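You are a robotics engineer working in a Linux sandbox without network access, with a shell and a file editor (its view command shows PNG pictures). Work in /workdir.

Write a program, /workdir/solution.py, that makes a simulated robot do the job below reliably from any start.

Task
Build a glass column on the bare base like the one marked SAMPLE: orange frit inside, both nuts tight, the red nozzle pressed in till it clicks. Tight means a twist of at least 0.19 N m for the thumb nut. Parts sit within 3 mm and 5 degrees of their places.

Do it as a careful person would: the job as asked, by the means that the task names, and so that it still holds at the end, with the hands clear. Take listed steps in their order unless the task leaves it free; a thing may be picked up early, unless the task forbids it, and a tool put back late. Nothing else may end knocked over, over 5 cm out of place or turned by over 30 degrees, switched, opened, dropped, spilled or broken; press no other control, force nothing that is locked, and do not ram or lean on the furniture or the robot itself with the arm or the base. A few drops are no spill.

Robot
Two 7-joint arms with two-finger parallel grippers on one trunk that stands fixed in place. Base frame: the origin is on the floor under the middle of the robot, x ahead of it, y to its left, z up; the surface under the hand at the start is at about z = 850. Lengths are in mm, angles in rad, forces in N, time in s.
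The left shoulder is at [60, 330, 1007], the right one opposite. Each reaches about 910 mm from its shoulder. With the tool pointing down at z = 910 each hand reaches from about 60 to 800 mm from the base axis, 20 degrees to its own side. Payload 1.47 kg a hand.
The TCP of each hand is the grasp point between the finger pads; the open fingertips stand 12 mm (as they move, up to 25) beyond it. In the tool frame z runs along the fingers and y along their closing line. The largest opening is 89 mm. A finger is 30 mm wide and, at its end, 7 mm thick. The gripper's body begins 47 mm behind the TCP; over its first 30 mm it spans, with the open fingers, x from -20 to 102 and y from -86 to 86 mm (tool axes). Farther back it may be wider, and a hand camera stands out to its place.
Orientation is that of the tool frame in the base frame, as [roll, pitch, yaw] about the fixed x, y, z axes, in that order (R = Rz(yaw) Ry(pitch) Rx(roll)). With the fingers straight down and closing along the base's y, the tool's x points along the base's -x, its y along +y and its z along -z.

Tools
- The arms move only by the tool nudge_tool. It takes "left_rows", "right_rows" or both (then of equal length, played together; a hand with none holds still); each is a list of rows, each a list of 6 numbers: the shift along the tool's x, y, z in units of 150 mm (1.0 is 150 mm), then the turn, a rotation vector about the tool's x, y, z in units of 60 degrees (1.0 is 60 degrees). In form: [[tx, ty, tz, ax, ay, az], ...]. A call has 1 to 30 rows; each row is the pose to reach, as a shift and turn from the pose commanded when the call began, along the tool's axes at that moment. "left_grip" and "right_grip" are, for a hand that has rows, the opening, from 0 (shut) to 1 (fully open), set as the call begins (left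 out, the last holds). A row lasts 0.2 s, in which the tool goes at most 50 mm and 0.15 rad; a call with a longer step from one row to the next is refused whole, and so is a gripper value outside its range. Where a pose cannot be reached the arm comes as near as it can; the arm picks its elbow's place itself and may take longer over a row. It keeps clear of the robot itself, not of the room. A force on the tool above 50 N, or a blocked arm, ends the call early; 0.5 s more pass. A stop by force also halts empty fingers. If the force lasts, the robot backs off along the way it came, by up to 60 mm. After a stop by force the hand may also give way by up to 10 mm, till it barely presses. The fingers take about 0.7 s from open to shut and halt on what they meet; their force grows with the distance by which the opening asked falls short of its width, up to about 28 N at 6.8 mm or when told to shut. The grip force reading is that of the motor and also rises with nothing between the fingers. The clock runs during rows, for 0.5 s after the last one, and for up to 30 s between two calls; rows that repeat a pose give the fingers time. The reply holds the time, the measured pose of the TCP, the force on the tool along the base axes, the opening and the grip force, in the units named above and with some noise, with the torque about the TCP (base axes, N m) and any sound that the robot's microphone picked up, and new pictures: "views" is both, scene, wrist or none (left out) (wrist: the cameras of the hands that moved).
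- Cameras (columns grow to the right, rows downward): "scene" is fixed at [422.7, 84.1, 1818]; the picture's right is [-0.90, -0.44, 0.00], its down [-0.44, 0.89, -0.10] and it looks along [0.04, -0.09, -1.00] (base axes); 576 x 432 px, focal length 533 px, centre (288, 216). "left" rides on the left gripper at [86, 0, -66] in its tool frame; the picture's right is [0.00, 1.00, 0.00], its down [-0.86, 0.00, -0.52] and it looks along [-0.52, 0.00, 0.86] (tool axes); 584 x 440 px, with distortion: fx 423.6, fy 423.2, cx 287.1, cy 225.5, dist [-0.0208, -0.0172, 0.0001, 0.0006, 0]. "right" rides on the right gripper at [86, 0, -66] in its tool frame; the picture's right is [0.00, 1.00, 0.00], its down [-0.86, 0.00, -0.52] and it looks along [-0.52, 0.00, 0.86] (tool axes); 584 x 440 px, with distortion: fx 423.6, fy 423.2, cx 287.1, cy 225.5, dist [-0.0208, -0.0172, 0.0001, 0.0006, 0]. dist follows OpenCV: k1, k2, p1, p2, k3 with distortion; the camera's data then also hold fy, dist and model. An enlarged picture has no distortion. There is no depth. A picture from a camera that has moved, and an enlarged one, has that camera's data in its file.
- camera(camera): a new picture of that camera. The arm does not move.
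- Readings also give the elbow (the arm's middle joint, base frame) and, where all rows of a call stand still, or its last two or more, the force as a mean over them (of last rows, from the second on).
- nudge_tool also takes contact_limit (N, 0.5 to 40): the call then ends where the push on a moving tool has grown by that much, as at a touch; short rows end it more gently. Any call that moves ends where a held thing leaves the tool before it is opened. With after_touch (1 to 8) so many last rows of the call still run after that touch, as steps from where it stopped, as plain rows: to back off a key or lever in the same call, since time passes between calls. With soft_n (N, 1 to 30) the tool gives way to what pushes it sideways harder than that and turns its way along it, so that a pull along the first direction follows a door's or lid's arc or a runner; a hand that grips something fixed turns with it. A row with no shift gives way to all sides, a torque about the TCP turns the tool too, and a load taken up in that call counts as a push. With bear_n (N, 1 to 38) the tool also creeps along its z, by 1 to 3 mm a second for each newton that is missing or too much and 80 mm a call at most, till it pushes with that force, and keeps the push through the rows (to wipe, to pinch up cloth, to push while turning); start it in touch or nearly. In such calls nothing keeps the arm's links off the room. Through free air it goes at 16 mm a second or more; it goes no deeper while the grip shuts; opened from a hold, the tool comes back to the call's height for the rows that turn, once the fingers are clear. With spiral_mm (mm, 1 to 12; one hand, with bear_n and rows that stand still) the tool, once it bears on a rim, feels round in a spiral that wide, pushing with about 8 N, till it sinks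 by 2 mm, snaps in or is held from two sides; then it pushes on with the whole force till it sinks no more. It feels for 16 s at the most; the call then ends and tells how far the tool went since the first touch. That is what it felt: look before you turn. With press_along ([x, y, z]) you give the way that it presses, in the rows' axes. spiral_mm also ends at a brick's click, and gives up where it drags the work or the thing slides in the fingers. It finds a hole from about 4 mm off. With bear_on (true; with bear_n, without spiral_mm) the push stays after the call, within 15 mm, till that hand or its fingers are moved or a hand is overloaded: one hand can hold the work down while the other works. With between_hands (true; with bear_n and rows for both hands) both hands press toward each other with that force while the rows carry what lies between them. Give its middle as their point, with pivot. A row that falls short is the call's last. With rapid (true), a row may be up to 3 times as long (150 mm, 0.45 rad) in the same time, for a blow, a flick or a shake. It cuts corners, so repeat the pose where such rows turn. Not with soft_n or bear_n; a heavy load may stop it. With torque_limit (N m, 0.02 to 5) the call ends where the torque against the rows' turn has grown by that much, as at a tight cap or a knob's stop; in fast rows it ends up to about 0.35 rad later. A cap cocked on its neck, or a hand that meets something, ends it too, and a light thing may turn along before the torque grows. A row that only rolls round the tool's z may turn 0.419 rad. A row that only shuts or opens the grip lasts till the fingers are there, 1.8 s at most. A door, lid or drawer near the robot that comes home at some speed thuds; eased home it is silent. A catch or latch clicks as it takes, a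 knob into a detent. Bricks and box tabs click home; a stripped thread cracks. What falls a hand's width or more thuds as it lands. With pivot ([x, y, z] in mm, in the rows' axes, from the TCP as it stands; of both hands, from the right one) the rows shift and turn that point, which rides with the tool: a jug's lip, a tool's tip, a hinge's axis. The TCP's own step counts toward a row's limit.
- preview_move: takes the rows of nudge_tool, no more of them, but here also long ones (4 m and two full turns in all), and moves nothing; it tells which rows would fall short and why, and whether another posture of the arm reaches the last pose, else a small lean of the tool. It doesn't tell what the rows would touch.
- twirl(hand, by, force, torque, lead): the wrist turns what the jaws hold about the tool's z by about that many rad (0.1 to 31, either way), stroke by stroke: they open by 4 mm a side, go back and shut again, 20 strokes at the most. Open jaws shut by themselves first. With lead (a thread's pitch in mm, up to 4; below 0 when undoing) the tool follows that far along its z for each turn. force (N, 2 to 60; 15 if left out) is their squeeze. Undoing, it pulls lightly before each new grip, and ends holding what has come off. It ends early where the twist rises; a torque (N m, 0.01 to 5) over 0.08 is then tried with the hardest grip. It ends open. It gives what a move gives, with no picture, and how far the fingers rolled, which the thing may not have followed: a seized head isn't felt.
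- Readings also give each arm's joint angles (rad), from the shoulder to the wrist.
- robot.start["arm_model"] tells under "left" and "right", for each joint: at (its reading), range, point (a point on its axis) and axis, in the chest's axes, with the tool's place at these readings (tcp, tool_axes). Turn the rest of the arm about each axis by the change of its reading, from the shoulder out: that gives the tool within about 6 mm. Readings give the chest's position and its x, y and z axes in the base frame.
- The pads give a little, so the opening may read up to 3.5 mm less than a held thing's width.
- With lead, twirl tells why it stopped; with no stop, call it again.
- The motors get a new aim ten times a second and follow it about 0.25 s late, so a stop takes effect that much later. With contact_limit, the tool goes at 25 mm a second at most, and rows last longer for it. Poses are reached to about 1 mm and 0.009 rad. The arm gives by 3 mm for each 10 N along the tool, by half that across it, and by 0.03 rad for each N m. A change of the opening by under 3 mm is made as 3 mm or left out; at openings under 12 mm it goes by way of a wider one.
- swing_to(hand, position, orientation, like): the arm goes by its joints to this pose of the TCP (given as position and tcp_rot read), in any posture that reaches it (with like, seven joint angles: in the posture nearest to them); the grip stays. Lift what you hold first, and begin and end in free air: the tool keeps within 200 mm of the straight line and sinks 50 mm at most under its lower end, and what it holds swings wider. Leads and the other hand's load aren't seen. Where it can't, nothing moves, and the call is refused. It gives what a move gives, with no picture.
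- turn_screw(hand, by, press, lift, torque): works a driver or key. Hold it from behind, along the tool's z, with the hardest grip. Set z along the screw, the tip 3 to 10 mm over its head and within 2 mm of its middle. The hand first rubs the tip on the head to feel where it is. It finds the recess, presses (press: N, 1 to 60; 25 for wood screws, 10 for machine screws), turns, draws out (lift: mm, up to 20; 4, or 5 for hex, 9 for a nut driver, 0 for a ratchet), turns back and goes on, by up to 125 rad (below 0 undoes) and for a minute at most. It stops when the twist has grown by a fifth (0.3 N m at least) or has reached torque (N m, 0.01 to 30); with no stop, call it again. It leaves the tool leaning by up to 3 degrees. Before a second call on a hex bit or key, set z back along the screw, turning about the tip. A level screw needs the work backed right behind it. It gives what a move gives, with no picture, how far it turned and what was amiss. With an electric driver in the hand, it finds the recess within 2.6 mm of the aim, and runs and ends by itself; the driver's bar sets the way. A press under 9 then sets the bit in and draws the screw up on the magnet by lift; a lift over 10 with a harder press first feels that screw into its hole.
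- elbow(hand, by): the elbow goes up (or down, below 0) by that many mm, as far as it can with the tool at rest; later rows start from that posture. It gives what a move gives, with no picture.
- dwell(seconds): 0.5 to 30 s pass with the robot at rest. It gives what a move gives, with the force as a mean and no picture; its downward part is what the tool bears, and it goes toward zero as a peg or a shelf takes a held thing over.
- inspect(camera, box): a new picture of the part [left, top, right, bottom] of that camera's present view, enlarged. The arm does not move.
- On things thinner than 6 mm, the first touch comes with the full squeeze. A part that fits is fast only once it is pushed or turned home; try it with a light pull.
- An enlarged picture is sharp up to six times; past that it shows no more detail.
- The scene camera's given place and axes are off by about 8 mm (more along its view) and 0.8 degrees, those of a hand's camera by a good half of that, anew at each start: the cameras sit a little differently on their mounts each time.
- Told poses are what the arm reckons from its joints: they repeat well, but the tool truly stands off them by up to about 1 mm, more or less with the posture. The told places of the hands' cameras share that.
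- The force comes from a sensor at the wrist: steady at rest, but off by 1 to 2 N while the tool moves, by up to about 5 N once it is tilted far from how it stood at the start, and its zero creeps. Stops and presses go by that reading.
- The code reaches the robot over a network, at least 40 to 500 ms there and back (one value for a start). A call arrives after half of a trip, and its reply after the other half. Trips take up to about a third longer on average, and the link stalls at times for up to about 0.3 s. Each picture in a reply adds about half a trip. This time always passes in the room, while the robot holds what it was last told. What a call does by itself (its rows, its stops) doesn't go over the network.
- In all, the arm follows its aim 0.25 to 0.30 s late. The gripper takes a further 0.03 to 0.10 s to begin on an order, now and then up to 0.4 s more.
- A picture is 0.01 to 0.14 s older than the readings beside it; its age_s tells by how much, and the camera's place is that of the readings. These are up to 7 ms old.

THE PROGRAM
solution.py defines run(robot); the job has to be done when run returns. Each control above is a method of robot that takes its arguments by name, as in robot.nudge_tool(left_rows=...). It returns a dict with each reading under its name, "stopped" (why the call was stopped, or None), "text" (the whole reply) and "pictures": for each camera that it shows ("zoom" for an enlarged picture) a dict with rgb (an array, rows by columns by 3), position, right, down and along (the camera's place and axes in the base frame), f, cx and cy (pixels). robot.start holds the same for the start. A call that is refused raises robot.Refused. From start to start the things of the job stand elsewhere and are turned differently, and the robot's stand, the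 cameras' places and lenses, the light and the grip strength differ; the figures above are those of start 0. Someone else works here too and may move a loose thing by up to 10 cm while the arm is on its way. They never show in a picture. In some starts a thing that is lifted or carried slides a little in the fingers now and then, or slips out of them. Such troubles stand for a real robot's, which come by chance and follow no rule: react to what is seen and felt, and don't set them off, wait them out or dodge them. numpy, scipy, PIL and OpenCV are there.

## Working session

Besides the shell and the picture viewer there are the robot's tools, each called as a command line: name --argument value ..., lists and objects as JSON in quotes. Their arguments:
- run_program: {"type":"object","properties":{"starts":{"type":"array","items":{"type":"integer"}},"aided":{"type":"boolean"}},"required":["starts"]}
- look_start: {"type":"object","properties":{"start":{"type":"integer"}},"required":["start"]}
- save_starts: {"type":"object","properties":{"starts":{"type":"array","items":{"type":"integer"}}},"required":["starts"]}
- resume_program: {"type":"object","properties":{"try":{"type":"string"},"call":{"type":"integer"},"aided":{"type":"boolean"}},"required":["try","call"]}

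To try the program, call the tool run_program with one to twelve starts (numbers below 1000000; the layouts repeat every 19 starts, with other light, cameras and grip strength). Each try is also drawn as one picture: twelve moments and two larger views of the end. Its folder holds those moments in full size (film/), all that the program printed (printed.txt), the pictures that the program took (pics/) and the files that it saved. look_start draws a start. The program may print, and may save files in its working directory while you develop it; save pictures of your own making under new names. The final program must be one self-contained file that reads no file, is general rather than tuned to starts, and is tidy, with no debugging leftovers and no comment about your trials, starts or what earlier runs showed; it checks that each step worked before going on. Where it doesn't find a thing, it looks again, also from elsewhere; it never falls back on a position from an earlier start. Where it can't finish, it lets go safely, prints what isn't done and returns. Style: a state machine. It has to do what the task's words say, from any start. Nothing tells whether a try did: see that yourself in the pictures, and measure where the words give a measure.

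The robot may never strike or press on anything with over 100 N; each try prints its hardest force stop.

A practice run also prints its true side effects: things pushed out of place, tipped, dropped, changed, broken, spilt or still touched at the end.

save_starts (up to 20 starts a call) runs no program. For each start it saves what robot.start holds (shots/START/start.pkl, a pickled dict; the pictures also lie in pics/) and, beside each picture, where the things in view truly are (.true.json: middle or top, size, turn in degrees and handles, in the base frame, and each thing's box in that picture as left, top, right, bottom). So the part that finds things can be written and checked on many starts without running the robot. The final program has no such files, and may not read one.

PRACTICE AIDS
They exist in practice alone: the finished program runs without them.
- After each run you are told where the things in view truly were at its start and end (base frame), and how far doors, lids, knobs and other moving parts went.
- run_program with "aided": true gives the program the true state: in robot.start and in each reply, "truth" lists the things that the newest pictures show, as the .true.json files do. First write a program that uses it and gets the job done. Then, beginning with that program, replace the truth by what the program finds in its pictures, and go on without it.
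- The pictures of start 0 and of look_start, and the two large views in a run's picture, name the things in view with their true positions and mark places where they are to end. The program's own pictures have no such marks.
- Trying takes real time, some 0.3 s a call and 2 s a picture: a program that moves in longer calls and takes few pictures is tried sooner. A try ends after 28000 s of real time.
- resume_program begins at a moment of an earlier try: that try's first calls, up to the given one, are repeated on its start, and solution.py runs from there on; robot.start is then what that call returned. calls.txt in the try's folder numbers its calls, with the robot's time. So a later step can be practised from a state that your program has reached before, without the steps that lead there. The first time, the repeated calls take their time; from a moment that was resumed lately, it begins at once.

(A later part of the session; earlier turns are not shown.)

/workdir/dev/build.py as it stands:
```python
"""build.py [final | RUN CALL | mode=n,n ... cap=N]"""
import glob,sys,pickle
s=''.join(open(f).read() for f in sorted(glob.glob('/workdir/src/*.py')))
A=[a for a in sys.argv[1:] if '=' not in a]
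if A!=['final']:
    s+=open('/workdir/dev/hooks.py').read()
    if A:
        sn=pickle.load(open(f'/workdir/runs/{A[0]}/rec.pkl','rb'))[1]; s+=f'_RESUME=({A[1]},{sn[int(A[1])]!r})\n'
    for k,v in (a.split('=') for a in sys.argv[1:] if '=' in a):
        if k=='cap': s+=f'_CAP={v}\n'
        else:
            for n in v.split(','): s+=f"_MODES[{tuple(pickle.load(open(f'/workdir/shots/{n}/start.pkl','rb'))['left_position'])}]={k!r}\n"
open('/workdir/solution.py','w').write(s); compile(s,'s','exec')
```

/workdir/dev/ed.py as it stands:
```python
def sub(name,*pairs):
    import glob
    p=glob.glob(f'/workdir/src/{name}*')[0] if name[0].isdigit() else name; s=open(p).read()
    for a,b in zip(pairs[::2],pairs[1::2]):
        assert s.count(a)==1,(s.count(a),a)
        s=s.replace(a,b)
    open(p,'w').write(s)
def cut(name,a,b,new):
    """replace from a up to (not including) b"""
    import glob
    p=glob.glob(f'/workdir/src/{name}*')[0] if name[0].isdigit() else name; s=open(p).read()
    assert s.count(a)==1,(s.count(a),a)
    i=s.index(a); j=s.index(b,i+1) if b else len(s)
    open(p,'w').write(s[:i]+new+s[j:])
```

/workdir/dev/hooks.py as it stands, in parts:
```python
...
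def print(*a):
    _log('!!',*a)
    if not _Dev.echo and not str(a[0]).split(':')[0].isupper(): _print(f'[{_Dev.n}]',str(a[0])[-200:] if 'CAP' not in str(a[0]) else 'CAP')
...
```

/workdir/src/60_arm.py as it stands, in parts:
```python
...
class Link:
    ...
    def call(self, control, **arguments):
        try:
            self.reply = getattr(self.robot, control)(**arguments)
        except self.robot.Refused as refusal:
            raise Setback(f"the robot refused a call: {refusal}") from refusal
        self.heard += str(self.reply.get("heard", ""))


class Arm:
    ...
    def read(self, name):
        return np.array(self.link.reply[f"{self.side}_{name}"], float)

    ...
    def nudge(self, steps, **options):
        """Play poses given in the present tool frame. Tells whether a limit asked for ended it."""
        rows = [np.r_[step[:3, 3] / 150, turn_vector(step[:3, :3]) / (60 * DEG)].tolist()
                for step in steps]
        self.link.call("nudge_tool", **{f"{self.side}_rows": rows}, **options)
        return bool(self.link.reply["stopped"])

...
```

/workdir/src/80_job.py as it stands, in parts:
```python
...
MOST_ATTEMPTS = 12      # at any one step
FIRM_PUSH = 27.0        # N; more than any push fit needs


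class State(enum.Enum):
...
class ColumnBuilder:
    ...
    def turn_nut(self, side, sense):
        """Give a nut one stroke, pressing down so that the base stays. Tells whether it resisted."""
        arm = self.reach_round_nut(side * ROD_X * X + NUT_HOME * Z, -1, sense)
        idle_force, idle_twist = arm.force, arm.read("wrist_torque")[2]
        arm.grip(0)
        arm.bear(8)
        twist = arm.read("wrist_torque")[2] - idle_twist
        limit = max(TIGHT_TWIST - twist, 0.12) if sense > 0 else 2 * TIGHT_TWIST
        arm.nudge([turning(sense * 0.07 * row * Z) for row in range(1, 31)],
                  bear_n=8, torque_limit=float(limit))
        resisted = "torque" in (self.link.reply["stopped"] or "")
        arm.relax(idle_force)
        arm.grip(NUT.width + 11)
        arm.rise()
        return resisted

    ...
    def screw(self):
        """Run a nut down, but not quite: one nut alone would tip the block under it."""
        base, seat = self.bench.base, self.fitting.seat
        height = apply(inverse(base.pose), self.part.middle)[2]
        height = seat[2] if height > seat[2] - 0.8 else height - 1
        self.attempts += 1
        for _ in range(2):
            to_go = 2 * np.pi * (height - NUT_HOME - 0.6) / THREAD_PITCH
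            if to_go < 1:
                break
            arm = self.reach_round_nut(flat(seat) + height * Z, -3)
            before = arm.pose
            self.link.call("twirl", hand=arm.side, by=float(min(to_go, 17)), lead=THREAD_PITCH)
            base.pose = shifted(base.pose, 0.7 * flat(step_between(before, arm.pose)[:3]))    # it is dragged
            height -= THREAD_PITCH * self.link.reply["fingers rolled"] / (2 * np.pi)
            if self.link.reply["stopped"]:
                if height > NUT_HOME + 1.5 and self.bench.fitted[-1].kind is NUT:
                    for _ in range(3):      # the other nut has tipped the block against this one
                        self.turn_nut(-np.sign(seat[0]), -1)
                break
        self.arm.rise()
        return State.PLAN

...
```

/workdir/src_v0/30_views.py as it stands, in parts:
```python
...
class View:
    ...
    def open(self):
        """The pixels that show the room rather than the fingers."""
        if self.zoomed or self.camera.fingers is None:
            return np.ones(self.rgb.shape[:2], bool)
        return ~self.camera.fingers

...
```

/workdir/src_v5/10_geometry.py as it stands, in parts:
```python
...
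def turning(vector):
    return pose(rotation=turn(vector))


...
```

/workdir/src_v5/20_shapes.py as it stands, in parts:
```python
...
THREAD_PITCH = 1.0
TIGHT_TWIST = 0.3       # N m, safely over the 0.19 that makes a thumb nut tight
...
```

```bash
cd /workdir && cat src/50_bench.py src/60_arm.py
```

```text
# ---------------------------------------------------------------------------
# What is known about the bench.
# ---------------------------------------------------------------------------

TALLEST = 240.0     # what is not known about a place is taken to be this high


def convincing(thing, share=1.0):
    """Glass and steel rods show fewer of their edges than other things do."""
    return thing.score > share * {TUBE: 0.2, BASE: 0.25}.get(thing.kind, 0.35)


def sighted_edge(picture, level):
    """The x of the bench's near edge, from a picture of the scene camera."""
    view = View(picture, Camera())
    points = lattice(np.arange(150, 900, 5), np.arange(-500, 500, 5), [level])
    points = points[view.shows(view.project(points))]
    columns, rows = view.project(points).astype(int).T
    colours = np.log(blur(view.rgb, 1.5) + 1)[rows, columns]
    colours -= np.median(colours[(points[:, 0] > 500) & (abs(points[:, 1]) < 300)], axis=0)
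    light = colours.mean(1)
    on_bench = (abs(light) < 0.3) & (length(colours - light[:, None]) < 0.05)
    return np.percentile(points[on_bench, 0], 2) - 10


class Relief:
    """The height of everything on the bench, as it is and widened by some margins."""

    GRID = Grid(1.0)

    def __init__(self, level, hulls, clutter=None):
        self.ceiling = level + 175      # higher than a finished column
        known = np.full(self.GRID.shape, level, np.float32)
        for corners in sorted(hulls, key=lambda corners: corners[:, 2].max()):
            fill_hull(known, self.GRID.cells(corners)[:, ::-1], corners[:, 2].max())
        self.layers = [known]
        if clutter is not None:
            for growth in (2, 4, 8):
                self.layers.append(dilate(np.maximum(self.layers[-1], clutter + np.float32(level)), growth))

    def carrying_height(self):
        """A part is carried well clear of everything, but no higher."""
        widened = cv2.dilate(self.layers[-1], np.ones((61, 61), np.uint8))
        return np.clip(widened + 20, self.ceiling - 120, self.ceiling)

    def cells(self, points):
        cells = np.clip(np.rint(self.GRID.cells(points)), 0, np.array(self.GRID.shape) - 1)
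        return tuple(cells.astype(int).T)

    def gaps(self, points):
        """How far the points could sink together, for each of the margins."""
        cells = self.cells(points)
        return np.array([(points[:, 2] - layer[cells]).min() for layer in self.layers])

    def crowding(self, points):
        """What it costs to come near things; infinite where a known one is in the way."""
        known, *widened = np.maximum(-self.gaps(points), 0)
        return np.inf if known else (np.sign(widened) + np.divide(widened, 20)) @ [3, 1, 0.3]

    def hides(self, target, eye):
        """Whether something known stands between the eye and the place round the target."""
        rays = np.linspace(target + lattice(*[(-30, -15, 0, 15, 30)] * 2, [15]), eye, 60)
        return self.gaps(rays.reshape(-1, 3))[0] < 0

    def lift(self, points, carrying):
        """How far the points must rise to be in free air."""
        floor = self.carrying_height[self.cells(points)] if carrying else self.ceiling
        return max((floor - points[:, 2]).max(), 15 - self.gaps(points)[-1])


class Bench:
    def __init__(self):
        self.level = 850.0
        self.near_edge = 0.0
        self.base, self.sample, self.board = (Thing(kind, np.eye(4)) for kind in (BASE, BASE, BOARD))
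        self.loose = [Thing(fitting.kind, np.eye(4)) for fitting in FITTINGS]
        self.fitted = []            # the fittings that are done
        self.ring_on_outlet = False
        self.mishaps = []           # the tool poses at which something went wrong
        self.clutter = np.full(Relief.GRID.shape, TALLEST, np.float32)     # of unknown things
        self.skyline = self.relief()

    def part(self, kind):
        """A loose part of that kind. One that lies askew goes first, while there is more room."""
        return max((part for part in self.loose if part.kind is kind),
                   key=lambda part: (part.score > 0, part.tilt))

    def next_fitting(self):
        if not (self.fitted or self.ring_on_outlet) and self.part(OUTLET).tilt < 3 * DEG:
            return RING_ON_OUTLET
        return FITTINGS[len(self.fitted)]

    def host(self, fitting):
        return self.part(OUTLET) if fitting is RING_ON_OUTLET else self.base

    def seat(self, fitting):
        """The pose in which a part is to rest, straight under the place where it enters."""
        host = self.host(fitting).pose
        entrance = apply(host, fitting.seat + fitting.entry * Z)
        return pose(entrance - fitting.entry * Z, turn(azimuth_of(host[:3, 0]) * Z))

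    def hulls(self, without=()):
        shapes = [(self.base, assembly(self.fitted)), (self.sample, assembly(FITTINGS))]
        shapes += [(thing, thing.kind.solid) for thing in (self.board, *self.loose)]
        return [hull for thing, solid in shapes if thing.score and thing not in without
                for hull in solid.hulls(thing.pose)]

    def relief(self, without=()):
        return Relief(self.level, self.hulls(without), self.clutter)

    def candidates(self, kind, views):
        """Things of that kind that the views show, resting on what has been found so far."""
        ground = Relief(self.level, self.hulls())

        def hover(kind, place):
            points = apply(place, kind.solid.skin)
            return max(ground.gaps(points)[0], 0) + min(points[:, 2].min() - self.level, 0)

        def lies_free(thing):
            points = apply(thing.pose, kind.solid.skin)
            return np.mean(points[:, 2] > ground.layers[0][ground.cells(points)]) > 0.4

        spots = colour_spots(kind, views, self.level)[:10 if kind.colour == "black" else 6]
        return filter(lies_free, [recognise(kind, spot, views, hover) for spot in spots])

    def is_sample(self, base, views):
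        """A column is the one that stood there before; else the sample has what ours still lacks."""
        for known in (self.base, self.sample):
            if length(base.middle - known.middle) < 40:
                return known is self.sample
        lacking = FITTINGS[4 if len(self.fitted) < 4 else -1]
        points = apply(base.pose, lacking.seat + 0.6 * lacking.kind.solid.skin)
        pixels = [view.project(points) for view in views]
        seen = np.concatenate([sample(np.float32(view.mask(lacking.kind.colour)), at[None])[0, view.shows(at)]
                               for view, at in zip(views, pixels)])
        return seen.sum() > 0.2 * len(seen)

    @staticmethod
    def assign(things, candidates):
        """Give each thing the best candidate of its kind whose place no other one takes up."""
        for found in sorted(candidates, key=lambda found: -found.score):
            taken = any(thing.score and length(flat(thing.middle - found.middle)) < 12
                        for thing in things)
            wanted = [thing for thing in things if thing.kind is found.kind and not thing.score]
            if wanted and not taken and convincing(found, 0.65):
                wanted[0].pose, wanted[0].score = found.pose, found.score

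    def sight_base(self, views):
        """Refine the base's pose; it counts as missing unless the last view shows it."""
        base = self.base
        solid = assembly(self.fitted[:2])
        for fitting in self.fitted:
            if fitting.kind is INLET:       # it hides the rest, and all that follows goes onto it
                solid = INLET.solid.moved(fitting.seat)
        guess = pose(flat(base.middle) + (self.level + PLATE.half[2]) * Z,
                     turn(azimuth_of(base.pose[:3, 0]) * Z))
        guess = track(solid, guess, views, may_turn=True)
        base.pose, _ = fit_edges(solid, guess, views, leeway(5, 1.5, 0.003, 0.1))
        base.score = edge_support(solid, base.pose, views[-1:])
        base.score *= convincing(base, 0.8)

    def sight_part(self, part, views):
        """Refine a loose part's pose; it counts as missing unless the last view shows it."""
        kind = part.kind
        guess = track(kind.solid, part.pose, views, may_turn=not kind.round or part.tilt > 10 * DEG)
        part.pose = right_way_up(kind, refit(kind, guess, views).pose, views)
        gap = Relief(self.level, self.hulls(self.loose)).gaps(apply(part.pose, kind.solid.skin))[0]
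        if abs(gap) < 4:
            part.pose = refit(kind, shifted(part.pose, -gap * Z), views, rise=0.03).pose
        part.score = edge_support(kind.solid, part.pose, views[-1:])
        part.score *= convincing(part)

    def take_stock(self, views, elsewhere=()):
        """Find everything anew, but for parts that are known to be elsewhere."""
        parts = [part for part in self.loose if part not in elsewhere]
        things = (self.board, self.base, self.sample, *parts)
        board, base, model, *unmoved = [
            refit(thing.kind, thing.pose, views_of(thing.kind, thing.middle, views)) for thing in things]
        for thing in things:
            thing.score = 0.0
        self.assign([self.board], [board, *find_slabs(BOARD, views, self.level)])
        bases = [base, model, *find_slabs(BASE, views, self.level)]
        self.assign([self.sample], [base for base in bases if self.is_sample(base, views)])
        self.assign([self.base], [base for base in bases if not self.is_sample(base, views)])
        if self.base.score:
            near = views_of(BASE, self.base.middle, views)
            self.sight_base(near[::-1])
            self.base.pose = max((self.base.pose, self.base.pose @ turning(np.pi * Z)),
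                                 key=lambda place: edge_support(assembly(self.fitted), place, near))
        for round_ones in (False, True):
            group = [part for part in parts if part.kind.round == round_ones]
            self.assign(group, unmoved + [found for kind in dict.fromkeys(part.kind for part in group)
                                          for found in self.candidates(kind, views)])

    def map_clutter(self, views):
        """Carve out the space through which bare bench or known things were seen."""
        grid, levels = Grid(5.0), self.level + np.arange(10, TALLEST + 1, 10)
        bare = grid.gather(views, [view.mask("bench") for view in views], [self.level])[0]
        top = bare > 0.7 * grid.gather(views, [view.clear for view in views], [self.level])[0] + 0.1
        row, column = np.argwhere(ndimage.binary_opening(top, iterations=4)).min(0, initial=999) + 2
        tiles = (grid.point((row, column), self.level)
                 + 100 * (lattice(range(7), range(13), [0])[:, None] + lattice((0, 1), (0, 1), [0])))
        on_bench, empty = [view.silhouette(tiles, 1) for view in views], []
        for view, telling in zip(views, on_bench):
            edges = np.hypot(*[length(slope) for slope in view.slopes]) > 5 * GRAIN
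            known = view.silhouette(self.hulls(), 7)
            other = (ndimage.binary_opening(~view.mask("bench")) | edges) & telling & view.clear & ~known
            other = ndimage.binary_fill_holes(dilate(np.uint8(other), 4))       # glass shows only its rim
            empty.append(telling & (known | ~other))
        free, seen = (grid.gather(views, images, levels) for images in (empty, on_bench))
        stacked = np.logical_and.accumulate(free <= 0.3 * seen + 0.1).sum(0)
        stacked[:row + 2] = stacked[:, :column + 2] = 0
        solid = dilate(np.uint8(stacked > 4), 2) * (stacked > 1)      # shadows and stains stay low
        self.clutter = np.kron(10 * stacked * solid, np.ones((5, 5))).astype(np.float32)
        self.skyline = self.relief()


# ---------------------------------------------------------------------------
# The arms.
# ---------------------------------------------------------------------------

FULL_OPENING = 88.9
HOVER = 35.0                            # the hand takes its last look at a part from this far off
GIVE = np.array([0.15, 0.15, 0.3])      # mm for each newton, along the tool's axes


class Setback(Exception):
    """A step did not go as it should."""


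def hanging(position, azimuth):
    """The tool pointing down, with its camera on that side."""
    return pose(position, turn(azimuth * Z) @ turn(np.pi * X))


def overlooking(tool, place):
    """The tool set upright over a place, so that its camera sees it past the fingers."""
    return hanging(place + HOVER * Z, azimuth_of(tool[:3, 1]) + np.pi / 2)


def backed_off(tool, distance=HOVER):
    """The pose after the open fingers have slid off a part by the steepest way."""
    return shifted(tool, distance * unit(Z - tool[2, 1] * tool[:3, 1]))


def looking(target, distance, azimuth, elevation, roll=0.0):
    """The tool pose from which its camera looks at the target."""
    along = heading(azimuth) * np.cos(elevation) - Z * np.sin(elevation)
    right = turn(roll * along) @ heading(azimuth + np.pi / 2)
    camera = pose(target - distance * along, np.c_[right, np.cross(along, right), along])
    return camera @ inverse(MOUNT)


class Reach:
    """The geometry of an arm, and the posture that suits each pose of its tool.

    Each joint turns the axis of the joint before it into that of the joint after it.
    """

    # The lengths of the upper arm, the forearm and the hand, each with its offset to the side.
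    UPPER, FORE, HAND = (293.0, 52.5), (342.5, -77.5), (247.0, -76.0)
    TOO_AWKWARD = 100.0

    def __init__(self, model, chest):
        self.shoulder = np.add(chest, model["point"][0])
        self.senses = np.resize([model["axis"][0][2], 1], 7)    # one arm mirrors the other
        self.limits = np.array(model["range"]).T
        self.limits[:, 5] = -1.3, 2.6                           # beyond, the hand meets the forearm

    @staticmethod
    def limb(size, way, hinge):
        return size[0] * way + size[1] * np.cross(hinge, way)

    def place(self, posture):
        """The tool's pose, and the middles of the forearm's bulges."""
        axes = [Y, Z]
        for joint in posture * self.senses:
            axes.append(revolve(axes[-2], axes[-1], joint))
        upper_way, elbow_hinge, fore_way, wrist_hinge, way, side = axes[3:]
        elbow = self.shoulder + self.limb(self.UPPER, upper_way, elbow_hinge)
        forearm = self.limb(self.FORE, fore_way, elbow_hinge)
        position = elbow + forearm + self.limb(self.HAND, way, wrist_hinge)
        bulges = np.array([(0.3, -75), (0.3, 75), (0.7, -35), (0.7, 35), (1, -20), (1, 20)])
        return (pose(position, np.c_[np.cross(way, side), -side, way]),
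                elbow + bulges @ [forearm, elbow_hinge])

    def postures(self, tool):
        """The elbow-up postures for a pose, or for each of several, and how awkward they are."""
        side, way, position = -tool[..., None, :3, 1], tool[..., None, :3, 2], tool[..., None, :3, 3]
        wrist_hinge = revolve(side, way, np.arange(-165, 166, 6) * DEG)
        span = position - self.limb(self.HAND, way, wrist_hinge) - self.shoulder
        stretch, toward = length(span), unit(span)
        upper, fore = np.hypot(*self.UPPER), np.hypot(*self.FORE)
        rise, dip = (np.arccos(np.clip((stretch ** 2 + a ** 2 - b ** 2) / (2 * stretch * a), -1, 1))
                     + np.arctan(abs(size[1] / size[0]))
                     for a, b, size in ((upper, fore, self.UPPER), (fore, upper, self.FORE)))
        across = np.cross(wrist_hinge, toward)
        sine = dot(wrist_hinge, toward) / np.tan(dip) / np.maximum(length(across), 1e-6)
        upward = np.sign(across[..., 2])
        over = revolve(upward[..., None] * unit(across), toward, upward * np.arcsin(np.clip(sine, -1, 1)))
        elbow_hinge = np.cross(over, toward)
        upper_way, fore_way = revolve(toward, elbow_hinge, -rise), revolve(toward, elbow_hinge, dip)
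        shoulder_hinge = unit(np.cross(Z, upper_way))
        shoulder_hinge *= np.sign(dot(shoulder_hinge, elbow_hinge))[..., None]
        axes = (Y, Z, shoulder_hinge, upper_way, elbow_hinge, fore_way, wrist_hinge, way, side)
        joints = np.stack([angle_about(axis, a, b) for a, axis, b in zip(axes, axes[1:], axes[2:])], -1)
        room = np.minimum(joints - self.limits[0], self.limits[1] - joints)
        room[..., 3] = np.minimum(upper + fore + 6 - stretch, stretch - 230) / 100
        swivel = angle(elbow_hinge, np.cross(Z, toward))
        strain = (3 * (np.maximum(0.9 - room, 0) ** 2).sum(-1) + swivel ** 2
                  + joints[..., 2::2] ** 2 @ [0.5, 0.1, 0.1])
        from_other_arm = length(flat(span) + 2 * self.shoulder * Y)
        faults = np.maximum([abs(sine) - 0.95, 0.15 - room.min(-1), swivel - 0.8,
                             1 - from_other_arm / 230], 0).sum(0)
        return joints * self.senses, strain + self.TOO_AWKWARD * (np.sign(faults) + faults)

    def posture(self, tool):
        postures, strains = self.postures(tool)
        return postures[strains.argmin()]

    def strain(self, tool):
        """How awkward a pose is, or each of several; infinite if it is out of reach."""
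        lean, least = angle(tool[..., :3, 2], -Z), self.postures(tool)[1].min(-1)
        return np.where((lean < 100 * DEG) & (least < self.TOO_AWKWARD), least + 1.5 * lean, np.inf)

    def eased(self, tool):
        """The pose, leaning away from the shoulder as far as it must to be in reach."""
        axis = unit(np.cross(tool[:3, 2], tool[:3, 3] - self.shoulder))
        leaning = (nudged(tool, np.r_[0, 0, 0, lean * DEG * axis]) for lean in range(45))
        return next((tool for tool in leaning if self.strain(tool) < np.inf), tool)


class Link:
    """The robot, with its latest readings and the sounds that it has heard."""

    def __init__(self, robot):
        self.robot, self.reply, self.heard = robot, robot.start, ""

    def call(self, control, **arguments):
        try:
            self.reply = getattr(self.robot, control)(**arguments)
        except self.robot.Refused as refusal:
            raise Setback(f"the robot refused a call: {refusal}") from refusal
        self.heard += str(self.reply.get("heard", ""))


class Arm:
    def __init__(self, link, side, bench):
        self.link, self.side, self.bench = link, side, bench
        self.reach = Reach(link.reply["arm_model"][side], link.reply["chest position"])
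        self.sign = np.sign(self.reach.shoulder[1])
        self.camera = Camera()
        self.load = None

    def read(self, name):
        return np.array(self.link.reply[f"{self.side}_{name}"], float)

    @property
    def pose(self):
        rotation = Rotation.from_euler("xyz", self.read("tcp_rot")).as_matrix()
        return pose(self.read("position") + self.camera.offset, rotation)

    @property
    def posture(self):
        return self.read("joint angles")

    @property
    def opening(self):
        return float(self.read("grip_width"))

    @property
    def force(self):
        return self.read("ft_force")

    def bulk(self, tool, opening, load=None):
        """Points on the outside of the hand, its load and the forearm."""
        bulges = self.reach.place(self.reach.posture(tool))[1]
        points = [apply(tool, hand(round(opening)).skin), *bulges[:, None] + BULGE.corners]
        if load:
            points.append(apply(tool @ load.pose, load.kind.solid.skin))
        return np.vstack(points)

    def raised(self, tool, opening, load):
        """The pose straight above at which the hand and its load are clear of everything."""
        return shifted(tool, max(self.bench.skyline.lift(self.bulk(tool, opening, load), load), 0) * Z)

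    def nudge(self, steps, **options):
        """Play poses given in the present tool frame. Tells whether a limit asked for ended it."""
        rows = [np.r_[step[:3, 3] / 150, turn_vector(step[:3, :3]) / (60 * DEG)].tolist()
                for step in steps]
        self.link.call("nudge_tool", **{f"{self.side}_rows": rows}, **options)
        return bool(self.link.reply["stopped"])

    def follow(self, corners, step, **options):
        """Go from pose to pose in straight lines. Tells whether the hand was stopped."""
        poses = [self.pose]
        for corner in corners:
            start, whole = poses[-1], step_between(poses[-1], corner)
            count = int(max(length(whole[:3]) / step, length(whole[3:]) / 0.14)) + 1
            poses += [nudged(start, share * whole) for share in np.arange(1, count + 1) / count]
        stopped = any(self.nudge(inverse(self.pose) @ poses[first:first + 30], **options)
                      for first in range(1, len(poses), 30))
        miss = step_between(self.pose, poses[-1])
        if not stopped and (length(miss[:3]) > 10 or length(miss[3:]) > 0.1):
            raise Setback(f"the {self.side} hand fell short of a pose")
        return stopped

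    def move(self, *corners, step=40, **options):
        if self.follow(corners, step, **options):
            raise Setback(f"the {self.side} hand was {self.link.reply['stopped']}")

    def creep(self, target):
        """Move slowly where room is tight; nothing should be touched."""
        self.move(target, step=10, contact_limit=5)

    def feel(self, target, force=3.0):
        """Move toward a pose in short steps. Tells whether something was touched."""
        step = max(length(target[:3, 3] - self.pose[:3, 3]) / 29, 1.5)
        return self.follow([target], step, contact_limit=force)

    def shift(self, by):
        self.nudge([pose(by @ self.pose[:3, :3])] * 2)

    def settle(self, target):
        """Aim again till the hand stands well over the pose. Small steps tend to overshoot."""
        for _ in range(4):
            miss = step_between(self.pose, target)
            if length(miss[:2]) < 0.4 and abs(miss[2]) < 1.5 and length(miss[3:]) < 0.01:
                break
            self.creep(nudged(self.pose, miss * (0.6 if length(miss[:3]) < 2 else 1)))

    def free_way(self, tool, opening):
        """Points that the hand passes on its way to and from a pose."""
        return np.vstack([self.bulk(shifted(tool, 1.5 * Z), opening), self.bulk(backed_off(tool), opening)])

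    def rise(self):
        """Go straight up into free air."""
        above = self.raised(self.pose, self.opening, self.load)
        if above[2, 3] > self.pose[2, 3] + 3:
            self.move(self.reach.eased(above), step=12)

    def way_to(self, posture, carrying):
        """The poses that the joints pass on their way to a posture, and the heights at which they are free."""
        way = np.array([self.reach.place(between)[0] for between in np.linspace(self.posture, posture, 9)])
        lifts = [self.bench.skyline.lift(self.bulk(tool, self.opening, self.load), carrying) for tool in way]
        return way, way[:, 2, 3] + lifts

    def carry(self, posture):
        way, free = self.way_to(posture, carrying=True)
        way[:, 2, 3] = np.maximum(way[:, 2, 3], ndimage.maximum_filter1d(free, 3))
        self.move(*map(self.reach.eased, way), step=24)

    def swing(self, posture, carrying):
        way, free = self.way_to(posture, carrying)
        heights = way[:, 2, 3]
        sag = np.linspace(heights[0], heights[-1], len(way)) - heights
        way[:, 2, 3] = np.maximum(heights, max(free) + max(sag))
        first, last = self.reach.eased(way[0]), self.reach.eased(way[-1])
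        if first[2, 3] > self.pose[2, 3] + 6:
            self.move(first, step=24)
        self.link.call("swing_to", hand=self.side, position=last[:3, 3].tolist(), like=posture.tolist(),
                       orientation=Rotation.from_matrix(last[:3, :3]).as_euler("xyz").tolist())
        if self.link.reply["stopped"]:
            raise Setback(f"the {self.side} hand was {self.link.reply['stopped']}")

    def travel(self, target):
        """Go over everything on the bench to a pose, or to free air above it.

        Swinging by the joints keeps the elbow up. A load is carried slowly ahead of each swing,
        unless the wrist is too straight to follow a line.
        """
        self.rise()
        start, end = self.posture, self.reach.posture(self.reach.eased(target))
        strides = [0.7, 0.7, 1, 1, 0.5, 0.5, 1.6] if self.load else [0.7, 0.7, 1, 1, 1, 1, 6]
        for posture in np.linspace(start, end, int(max(abs(end - start) / strides)) + 2)[1:]:
            carrying = self.load and min(self.posture[5], posture[5]) > 0.7
            if carrying:
                self.carry(posture)
            self.swing(posture, carrying)

    def park(self):
        place = hanging(self.reach.shoulder + [160, 220 * self.sign, 145], 0)
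        if length(flat(place[:3, 3] - self.pose[:3, 3])) > 20:
            self.travel(place)

    def grip(self, opening):
        """Closing fingers overshoot, so they are given time to come to rest."""
        self.nudge([np.eye(4)] * (4 if opening < self.opening else 1),
                   **{f"{self.side}_grip": float(np.clip(opening / FULL_OPENING, 0, 1))})

    def bear(self, force, shifts=(0 * X,) * 4, **options):
        """Push straight down, at rest or while going through some shifts."""
        self.nudge([pose(shift @ self.pose[:3, :3]) for shift in shifts],
                   bear_n=force, press_along=(-self.pose[2, :3]).tolist(), **options)

    def relax(self, idle_force):
        """Give way to what pushes on the hand, so that it doesn't jump when the fingers open."""
        axes = self.pose[:3, :3]
        push = (self.force - idle_force) @ axes
        if length(push) > 2:
            self.shift(axes @ (GIVE * push))

    def look(self):
        self.nudge([np.eye(4)], views="wrist")
        covers = fingers(round(self.opening)).hulls(np.eye(4)) + (self.load.hulls() if self.load else [])
        return View(self.link.reply["pictures"][self.side], self.camera, self.read("position"), covers)
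```

```bash
cd /workdir && grep -h "twirl" runs/0*/calls.txt | sed 's/.*twirl/twirl/' | sed -E 's/[0-9]+\.[0-9]+/N/' | cut -c1-120 | sort | uniq -c | sort -rn | head -20; sed -n 480,484p runs/033_start63/calls.txt | cut -c1-200
cat > solution.py <<'E'
def run(robot):
    for kw in (dict(torque=0.08), dict(torque=0.08), dict(force=8), dict(force=8, torque=0.08), dict(torque=0.12)):
        r = robot.twirl(hand="left", by=6, lead=1.0, **kw)
        print(kw, r["stopped"], r.get("fingers rolled"), r.get("strokes"), r["left_position"], r["clock"])
        t = robot.camera(camera="scene")
        print([ (x.get("name"), x.get("middle"), x.get("turn")) for x in t["truth"] if "base" in x.get("name","")])
E
python3 - <<'E'
import json,glob
f=glob.glob('/workdir/shots/*/pics/*scene*.true.json')[0]
print(open(f).read()[:600])
E
```

```text
    300 twirl
480 1119.6 s nudge_tool
481 1120.5 s nudge_tool
482 1149.7 s twirl
483 1151.0 s nudge_tool
484 1152.1 s nudge_tool
{"time_s": 0.0, "things": [{"name": "column base", "centre": [495.0, -111.0, 927.0], "size": [112.0, 84.0, 155.0], "yaw": -144.0, "tilt": 0, "foot_top_z": [850.0, 1005.0], "box": [184, 282, 274, 369]}, {"name": "outlet block", "centre": [391.0, -271.0, 866.0], "size": [90.0, 32.0, 32.0], "yaw": -103.0, "tilt": 0, "foot_top_z": [850.0, 882.0], "box": [83, 280, 143, 306]}, {"name": "seal ring", "centre": [544.0, -10.0, 854.0], "size": [28.0, 28.0, 8.0], "yaw": 58.0, "tilt": 0, "foot_top_z": [850.0, 858.0], "box": [292, 326, 310, 344]}, {"name": "column tube", "centre": [377.0, 217.0, 892.0], "si
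```

```bash
cd /workdir && cat > solution.py <<'E'
def run(robot):
    for kw in (dict(torque=0.08), dict(torque=0.08), dict(force=8), dict(force=8, torque=0.08), dict(torque=0.12), dict(torque=0.05)):
        r = robot.twirl(hand="left", by=6, lead=1.0, **kw)
        print(kw, r["stopped"], r.get("fingers rolled"), r.get("strokes"), r["left_position"], r["clock"])
        t = robot.camera(camera="scene")
        print([(x.get("name"), x.get("centre"), x.get("yaw")) for x in t["truth"] if x.get("name","") in ("column base","thumb nut")])
E
grep -h "twirl" runs/03[0-3]*/log.txt | grep -c . ; grep -h "twirl" runs/0*/log.txt | grep -i "hard\|twist\|slip" | cut -c1-260 | head -20
```

```text
97
447  1248    . twirl r 0 {'by': 17.0, 'lead': 1.0} p [521.9, -93.6, 1023.3] F [-0.2, 0.3, 0.0] Mz -0.02 w 37.2 0.1 oo hard, or the strokes slip, at about 0.30 N m {'fingers rolled': 14.382, 'strokes': 10}
461  1361    . twirl r 0 {'by': 17.0, 'lead': 1.0} p [522.6, -94.9, 1022.1] F [0.1, 0.4, -0.2] Mz 0.0 w 36.9 0.0 oo hard, or the strokes slip, at about 0.51 N m {'fingers rolled': 15.08, 'strokes': 11}
471  1408    . twirl r 0 {'by': 17.0, 'lead': 1.0} p [522.7, -95.3, 1022.4] F [0.4, 0.4, 0.1] Mz 0.0 w 37.7 0.0 oo hard, or the strokes slip, at about 0.53 N m {'fingers rolled': 0.977, 'strokes': 4}
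485  1445    . twirl r 0 {'by': 17.0, 'lead': 1.0} p [522.7, -93.0, 1022.1] F [0.2, 0.5, -0.1] Mz 0.0 w 35.9 0.1 oo hard, or the strokes slip, at about 0.44 N m {'fingers rolled': 0.14, 'strokes': 3}
499  1482    . twirl r 0 {'by': 17.0, 'lead': 1.0} p [522.6, -94.0, 1022.1] F [0.5, 0.4, -0.1] Mz 0.0 w 35.6 0.1 oo hard, or the strokes slip, at about 0.54 N m {'fingers rolled': 0.14, 'strokes': 3}
509  1515    . twirl r 0 {'by': 17.0, 'lead': 1.0} p [523.5, -95.3, 1022.0] F [0.2, 0.5, 0.1] Mz 0.0 w 35.6 0.1 oo hard, or the strokes slip, at about 0.51 N m {'fingers rolled': 0.14, 'strokes': 3}
523  1553    . twirl r 0 {'by': 17.0, 'lead': 1.0} p [523.4, -99.2, 1021.6] F [0.3, 0.7, -0.1] Mz 0.0 w 36.9 0.1 oo hard, or the strokes slip, at about 0.52 N m {'fingers rolled': 0.297, 'strokes': 3}
537  1591    . twirl r 0 {'by': 17.0, 'lead': 1.0} p [524.1, -100.6, 1021.3] F [0.4, 0.7, 0.0] Mz -0.01 w 37.2 0.1 oo hard, or the strokes slip, at about 0.50 N m {'fingers rolled': 0.471, 'strokes': 3}
549  1636    . twirl r 0 {'by': 17.0, 'lead': 1.0} p [522.9, -100.9, 1022.5] F [0.0, 0.4, 0.0] Mz -0.01 w 37.7 0.1 oo hard, or the strokes slip, at about 0.52 N m {'fingers rolled': 0.855, 'strokes': 4}
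560  1680    . twirl r 0 {'by': 17.0, 'lead': 1.0} p [523.5, -102.6, 1021.9] F [0.0, 0.6, -0.2] Mz 0.0 w 36.9 0.1 oo hard, or the strokes slip, at about 0.52 N m {'fingers rolled': 0.768, 'strokes': 4}
574  1727    . twirl r 0 {'by': 17.0, 'lead': 1.0} p [523.6, -101.4, 1022.2] F [0.2, 0.5, -0.1] Mz 0.0 w 36.4 0.0 oo hard, or the strokes slip, at about 0.52 N m {'fingers rolled': 1.012, 'strokes': 4}
584  1770    . twirl r 0 {'by': 17.0, 'lead': 1.0} p [523.8, -101.6, 1022.5] F [0.3, 0.6, 0.1] Mz -0.01 w 36.4 0.0 oo hard, or the strokes slip, at about 0.52 N m {'fingers rolled': 1.117, 'strokes': 4}
595  1804    . twirl r 0 {'by': 17.0, 'lead': 1.0} p [524.4, -101.0, 1021.8] F [0.3, 0.4, -0.1] Mz 0.0 w 35.9 0.0 oo hard, or the strokes slip, at about 0.49 N m {'fingers rolled': 0.14, 'strokes': 3}
609  1840    . twirl r 0 {'by': 17.0, 'lead': 1.0} p [524.1, -102.2, 1022.5] F [0.5, 0.6, -0.1] Mz -0.01 w 35.6 0.1 oo hard, or the strokes slip, at about 0.54 N m {'fingers rolled': 0.14, 'strokes': 3}
623  1878    . twirl r 0 {'by': 17.0, 'lead': 1.0} p [524.1, -101.9, 1021.7] F [0.5, 0.2, 0.1] Mz -0.01 w 36.9 0.1 oo hard, or the strokes slip, at about 0.53 N m {'fingers rolled': 0.314, 'strokes': 3}
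637  1917    . twirl r 0 {'by': 17.0, 'lead': 1.0} p [523.9, -102.8, 1021.9] F [0.5, 0.5, 0.0] Mz -0.01 w 38.0 0.1 oo hard, or the strokes slip, at about 0.53 N m {'fingers rolled': 0.471, 'strokes': 3}
650  1963    . twirl r 0 {'by': 17.0, 'lead': 1.0} p [524.4, -103.0, 1021.8] F [0.5, 0.5, 0.2] Mz -0.03 w 38.0 0.1 oo hard, or the strokes slip, at about 0.50 N m {'fingers rolled': 0.855, 'strokes': 4}
660  2000    . twirl r 0 {'by': 17.0, 'lead': 1.0} p [523.6, -101.8, 1022.1] F [0.6, 0.1, -0.2] Mz -0.01 w 38.0 0.1 oo hard, or the strokes slip, at about 0.52 N m {'fingers rolled': 0.89, 'strokes': 3}
674  2047    . twirl r 0 {'by': 17.0, 'lead': 1.0} p [524.2, -103.6, 1021.4] F [0.8, 0.2, -0.1] Mz -0.02 w 37.2 0.0 oo hard, or the strokes slip, at about 0.52 N m {'fingers rolled': 0.977, 'strokes': 4}
687  2085    . twirl r 0 {'by': 17.0, 'lead': 1.0} p [524.4, -102.6, 1021.2] F [0.3, 0.5, -0.2] Mz -0.02 w 35.9 0.0 oo hard, or the strokes slip, at about 0.46 N m {'fingers rolled': 0.14, 'strokes': 3}
```

resume_program --try "033_start63" --call 481 --aided true

```text
start 63: the program ran to its end; ended at 1206 s after 12 calls; force stops 0; side effects: none; picture: runs/036_start63/film.png
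truly, at the start (base frame, mm): column base middle [496.0, -94.0, 927.0], turned 17.0 degrees; outlet block middle [682.0, -248.0, 866.0], turned 108.0 degrees; seal ring middle [719.0, -54.0, 854.0], turned 111.0 degrees; column tube middle [609.0, -167.0, 892.0], turned -161.0 degrees; frit middle [486.0, 109.0, 858.0], turned -12.0 degrees; inlet block middle [635.0, -22.0, 862.0], turned 87.0 degrees; thumb nut middle [694.0, 1.0, 858.0], turned -132.0 degrees; thumb nut middle [708.0, 217.0, 858.0], turned 103.0 degrees; inlet nozzle middle [481.0, 162.0, 865.0], turned 84.0 degrees; column parts board middle [600.0, 115.0, 858.0], turned -90.0 degrees
truly, at the end (base frame, mm): column base middle [496.0, -94.0, 927.0], turned 16.0 degrees; outlet block middle [496.0, -94.0, 880.0], turned -164.0 degrees; seal ring middle [496.0, -94.0, 884.0], turned 116.0 degrees; column tube middle [496.0, -94.0, 930.0], turned -145.0 degrees; frit middle [496.0, -94.0, 904.0], turned -56.0 degrees; inlet block middle [496.0, -94.0, 978.0], turned 16.0 degrees; thumb nut middle [463.0, -104.0, 1000.0], turned -5.0 degrees; thumb nut middle [529.0, -85.0, 996.0], turned 58.0 degrees; inlet nozzle middle [481.0, 162.0, 865.0], turned 84.0 degrees; column parts board middle [600.0, 115.0, 858.0], turned -90.0 degrees; beaker middle [810.0, -20.0, 898.0], turned -90.0 degrees; dial middle [830.0, -130.0, 898.0], turned to 0.0 degrees (shut 0.0, open 355.0); sponge middle [800.0, -240.0, 866.0]; kitchen timer middle [830.0, -130.0, 867.0], turned -90.0 degrees; lab cleaner bottle trigger middle [793.0, -345.0, 1030.0], turned to -0.0 degrees (shut 0.0, open 20.0); beaker middle [830.0, 80.0, 886.0], turned -90.0 degrees
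truly, parts that move: dial turns from 0 (shut) to 355 (open) degrees: 0 at the start, 0 to 0 on the way, 0 at the end; lab cleaner bottle trigger turns from 0 (shut) to 20 (open) degrees: -0 at the start, -0 to -0 on the way, -0 at the end
{'torque': 0.08} the twist at the wrist rose to the torque asked for 0.0 2 [464.0, -104.4, 1020.8] 1132.0
[('column base', [496.0, -95.0, 927.0], 17.0), ('thumb nut', [464.0, -104.0, 1000.0], 68.0), ('thumb nut', [529.0, -85.0, 996.0], 56.0)]
{'torque': 0.08} the twist at the wrist rose to the torque asked for 0.017 2 [464.0, -104.3, 1020.8] 1143.6
[('column base', [496.0, -95.0, 927.0], 17.0), ('thumb nut', [464.0, -104.0, 1000.0], 59.0), ('thumb nut', [529.0, -85.0, 996.0], 56.0)]
{'force': 8} it turns too hard, or the strokes slip, at about 0.33 N m 0.995 4 [463.9, -104.8, 1020.6] 1171.2
[('column base', [496.0, -94.0, 927.0], 16.0), ('thumb nut', [463.0, -104.0, 1000.0], -4.0), ('thumb nut', [529.0, -85.0, 996.0], 57.0)]
{'force': 8, 'torque': 0.08} the twist at the wrist rose to the torque asked for 0.017 2 [463.8, -104.9, 1020.7] 1182.6
[('column base', [496.0, -94.0, 927.0], 16.0), ('thumb nut', [463.0, -104.0, 1000.0], -5.0), ('thumb nut', [529.0, -85.0, 996.0], 57.0)]
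{'torque': 0.12} the twist at the wrist rose to the torque asked for 0.017 2 [463.7, -104.9, 1020.7] 1194.3
[('column base', [496.0, -94.0, 927.0], 16.0), ('thumb nut', [463.0, -104.0, 1000.0], -6.0), ('thumb nut', [529.0, -85.0, 996.0], 58.0)]
{'torque': 0.05} the twist at the wrist rose to the torque asked for 0.0 2 [463.7, -104.9, 1020.8] 1205.6
[('column base', [496.0, -94.0, 927.0], 16.0), ('thumb nut', [463.0, -104.0, 1000.0], -5.0), ('thumb nut', [529.0, -85.0, 996.0], 58.0)]
```

```bash
cd /workdir && cat > solution.py <<'E'
def run(robot):
    for kw in (dict(torque=0.08), dict(torque=0.12), dict(torque=0.08), dict(torque=0.12), dict(torque=0.12), dict(torque=0.12)):
        r = robot.twirl(hand="left", by=10, lead=1.0, **kw)
        print(kw, r["stopped"], r.get("fingers rolled"), r.get("strokes"), r["left_position"], r["clock"])
        t = robot.camera(camera="scene")
        print([(x.get("name"), x.get("centre"), x.get("yaw"), x.get("tilt")) for x in t["truth"] if x.get("name","") in ("column base","thumb nut","inlet block") and x["centre"][2]>900])
E
```

```text
(no output)
```

resume_program --try "033_start63" --call 382 --aided true

```text
start 63: the program ran to its end; ended at 951 s after 12 calls; force stops 0; side effects: none; picture: runs/037_start63/film.png
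truly, at the start (base frame, mm): column base middle [496.0, -94.0, 927.0], turned 17.0 degrees; outlet block middle [682.0, -248.0, 866.0], turned 108.0 degrees; seal ring middle [719.0, -54.0, 854.0], turned 111.0 degrees; column tube middle [609.0, -167.0, 892.0], turned -161.0 degrees; frit middle [486.0, 109.0, 858.0], turned -12.0 degrees; inlet block middle [635.0, -22.0, 862.0], turned 87.0 degrees; thumb nut middle [694.0, 1.0, 858.0], turned -132.0 degrees; thumb nut middle [708.0, 217.0, 858.0], turned 103.0 degrees; inlet nozzle middle [481.0, 162.0, 865.0], turned 84.0 degrees; column parts board middle [600.0, 115.0, 858.0], turned -90.0 degrees
truly, at the end (base frame, mm): column base middle [497.0, -94.0, 927.0], turned 17.0 degrees; outlet block middle [498.0, -94.0, 880.0], turned -163.0 degrees; column tube middle [497.0, -94.0, 930.0], turned -144.0 degrees; frit middle [497.0, -93.0, 904.0], turned -56.0 degrees; inlet block middle [497.0, -94.0, 978.0], turned 17.0 degrees; thumb nut middle [694.0, 1.0, 858.0], turned -132.0 degrees; thumb nut middle [530.0, -84.0, 995.0], turned -99.0 degrees; inlet nozzle middle [481.0, 162.0, 865.0], turned 84.0 degrees; column parts board middle [600.0, 115.0, 858.0], turned -90.0 degrees; beaker middle [810.0, -20.0, 898.0], turned -90.0 degrees; dial middle [830.0, -130.0, 898.0], turned to 0.0 degrees (shut 0.0, open 355.0); kitchen timer middle [830.0, -130.0, 867.0], turned -90.0 degrees; sponge middle [800.0, -240.0, 866.0]; beaker middle [830.0, 80.0, 886.0], turned -90.0 degrees; lab cleaner bottle trigger middle [793.0, -345.0, 1030.0], turned to -0.0 degrees (shut 0.0, open 20.0); lab cleaner bottle middle [820.0, -360.0, 962.0], turned -30.0 degrees
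truly, parts that move: lab cleaner bottle trigger turns from 0 (shut) to 20 (open) degrees: -0 at the start, -0 to -0 on the way, -0 at the end; dial turns from 0 (shut) to 355 (open) degrees: 0 at the start, 0 to 0 on the way, 0 at the end; balance switch turns from 0 (shut) to 24 (open) degrees: -0 at the start, -0 to -0 on the way, -0 at the end; tare key slides from 0 (shut) to 3 (open) mm: -0 at the start, -0 to -0 on the way, -0 at the end
{'torque': 0.08} None 10.001 4 [527.9, -84.5, 1021.2] 770.1
[('column base', [496.0, -94.0, 927.0], 17.0, 0), ('inlet block', [496.0, -93.0, 977.0], 17.0, 0), ('thumb nut', [529.0, -84.0, 1001.0], -96.0, 0)]
{'torque': 0.12} None 10.001 5 [528.9, -85.1, 1019.5] 817.9
[('column base', [497.0, -94.0, 927.0], 17.0, 0), ('inlet block', [497.0, -94.0, 977.0], 17.0, 0), ('thumb nut', [529.0, -84.0, 1000.0], 51.0, 0)]
{'torque': 0.08} None 10.001 5 [529.0, -85.4, 1016.7] 857.0
[('column base', [497.0, -94.0, 927.0], 17.0, 0), ('inlet block', [497.0, -94.0, 977.0], 17.0, 0), ('thumb nut', [530.0, -84.0, 998.0], -164.0, 0)]
{'torque': 0.12} None 10.001 5 [529.1, -85.1, 1015.3] 897.3
[('column base', [497.0, -94.0, 927.0], 17.0, 0), ('inlet block', [497.0, -94.0, 977.0], 17.0, 2), ('thumb nut', [530.0, -84.0, 996.0], -22.0, 0)]
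{'torque': 0.12} the twist at the wrist rose to the torque asked for 6.946 5 [529.5, -84.3, 1013.7] 935.2
[('column base', [497.0, -94.0, 927.0], 17.0, 0), ('inlet block', [497.0, -94.0, 978.0], 17.0, 6), ('thumb nut', [530.0, -84.0, 995.0], -66.0, 0)]
{'torque': 0.12} the twist at the wrist rose to the torque asked for 0.768 2 [529.3, -84.5, 1014.0] 950.6
[('column base', [497.0, -94.0, 927.0], 17.0, 0), ('inlet block', [497.0, -94.0, 978.0], 17.0, 6), ('thumb nut', [530.0, -84.0, 995.0], -99.0, 0)]
```

```bash
cd /workdir && cp -r src src_v6 && python3 - <<'E'
exec(open('/workdir/dev/ed.py').read())
sub('80','''            self.link.call("twirl", hand=arm.side, by=float(min(to_go, 17)), lead=THREAD_PITCH)
''','''            self.link.call("twirl", hand=arm.side, by=float(min(to_go, 17)), lead=THREAD_PITCH,
                           torque=SNUG_TWIST)
''')
sub('80','''FIRM_PUSH = 27.0        # N; more than any push fit needs
''','''FIRM_PUSH = 27.0        # N; more than any push fit needs
SNUG_TWIST = 0.12       # N m; too little to spin the base on the bench
''')
sub('80','''        limit = max(TIGHT_TWIST - twist, 0.12) if sense > 0 else 2 * TIGHT_TWIST
        arm.nudge([turning(sense * 0.07 * row * Z) for row in range(1, 31)],
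                  bear_n=8, torque_limit=float(limit))
''','''        arm.nudge([turning(sense * 0.07 * row * Z) for row in range(1, 31)],
                  bear_n=8, torque_limit=float(max(TIGHT_TWIST - sense * twist, SNUG_TWIST)))
''')
E
grep -n "TIGHT_TWIST\|SNUG" src/*.py; python3 dev/build.py cap=2300; python3 -c "import ast;ast.parse(open('solution.py').read())"; python3 -c "
for s in (74,76,78,81,84,86,88,89,91,92,94): print(s,s%19,end=' | ')"
```

```text
src/20_shapes.py:160:TIGHT_TWIST = 0.3       # N m, safely over the 0.19 that makes a thumb nut tight
src/80_job.py:13:SNUG_TWIST = 0.12       # N m; too little to spin the base on the bench
src/80_job.py:201:                  bear_n=8, torque_limit=float(max(TIGHT_TWIST - sense * twist, SNUG_TWIST)))
src/80_job.py:393:                           torque=SNUG_TWIST)
74 17 | 76 0 | 78 2 | 81 5 | 84 8 | 86 10 | 88 12 | 89 13 | 91 15 | 92 16 | 94 18 | 
```

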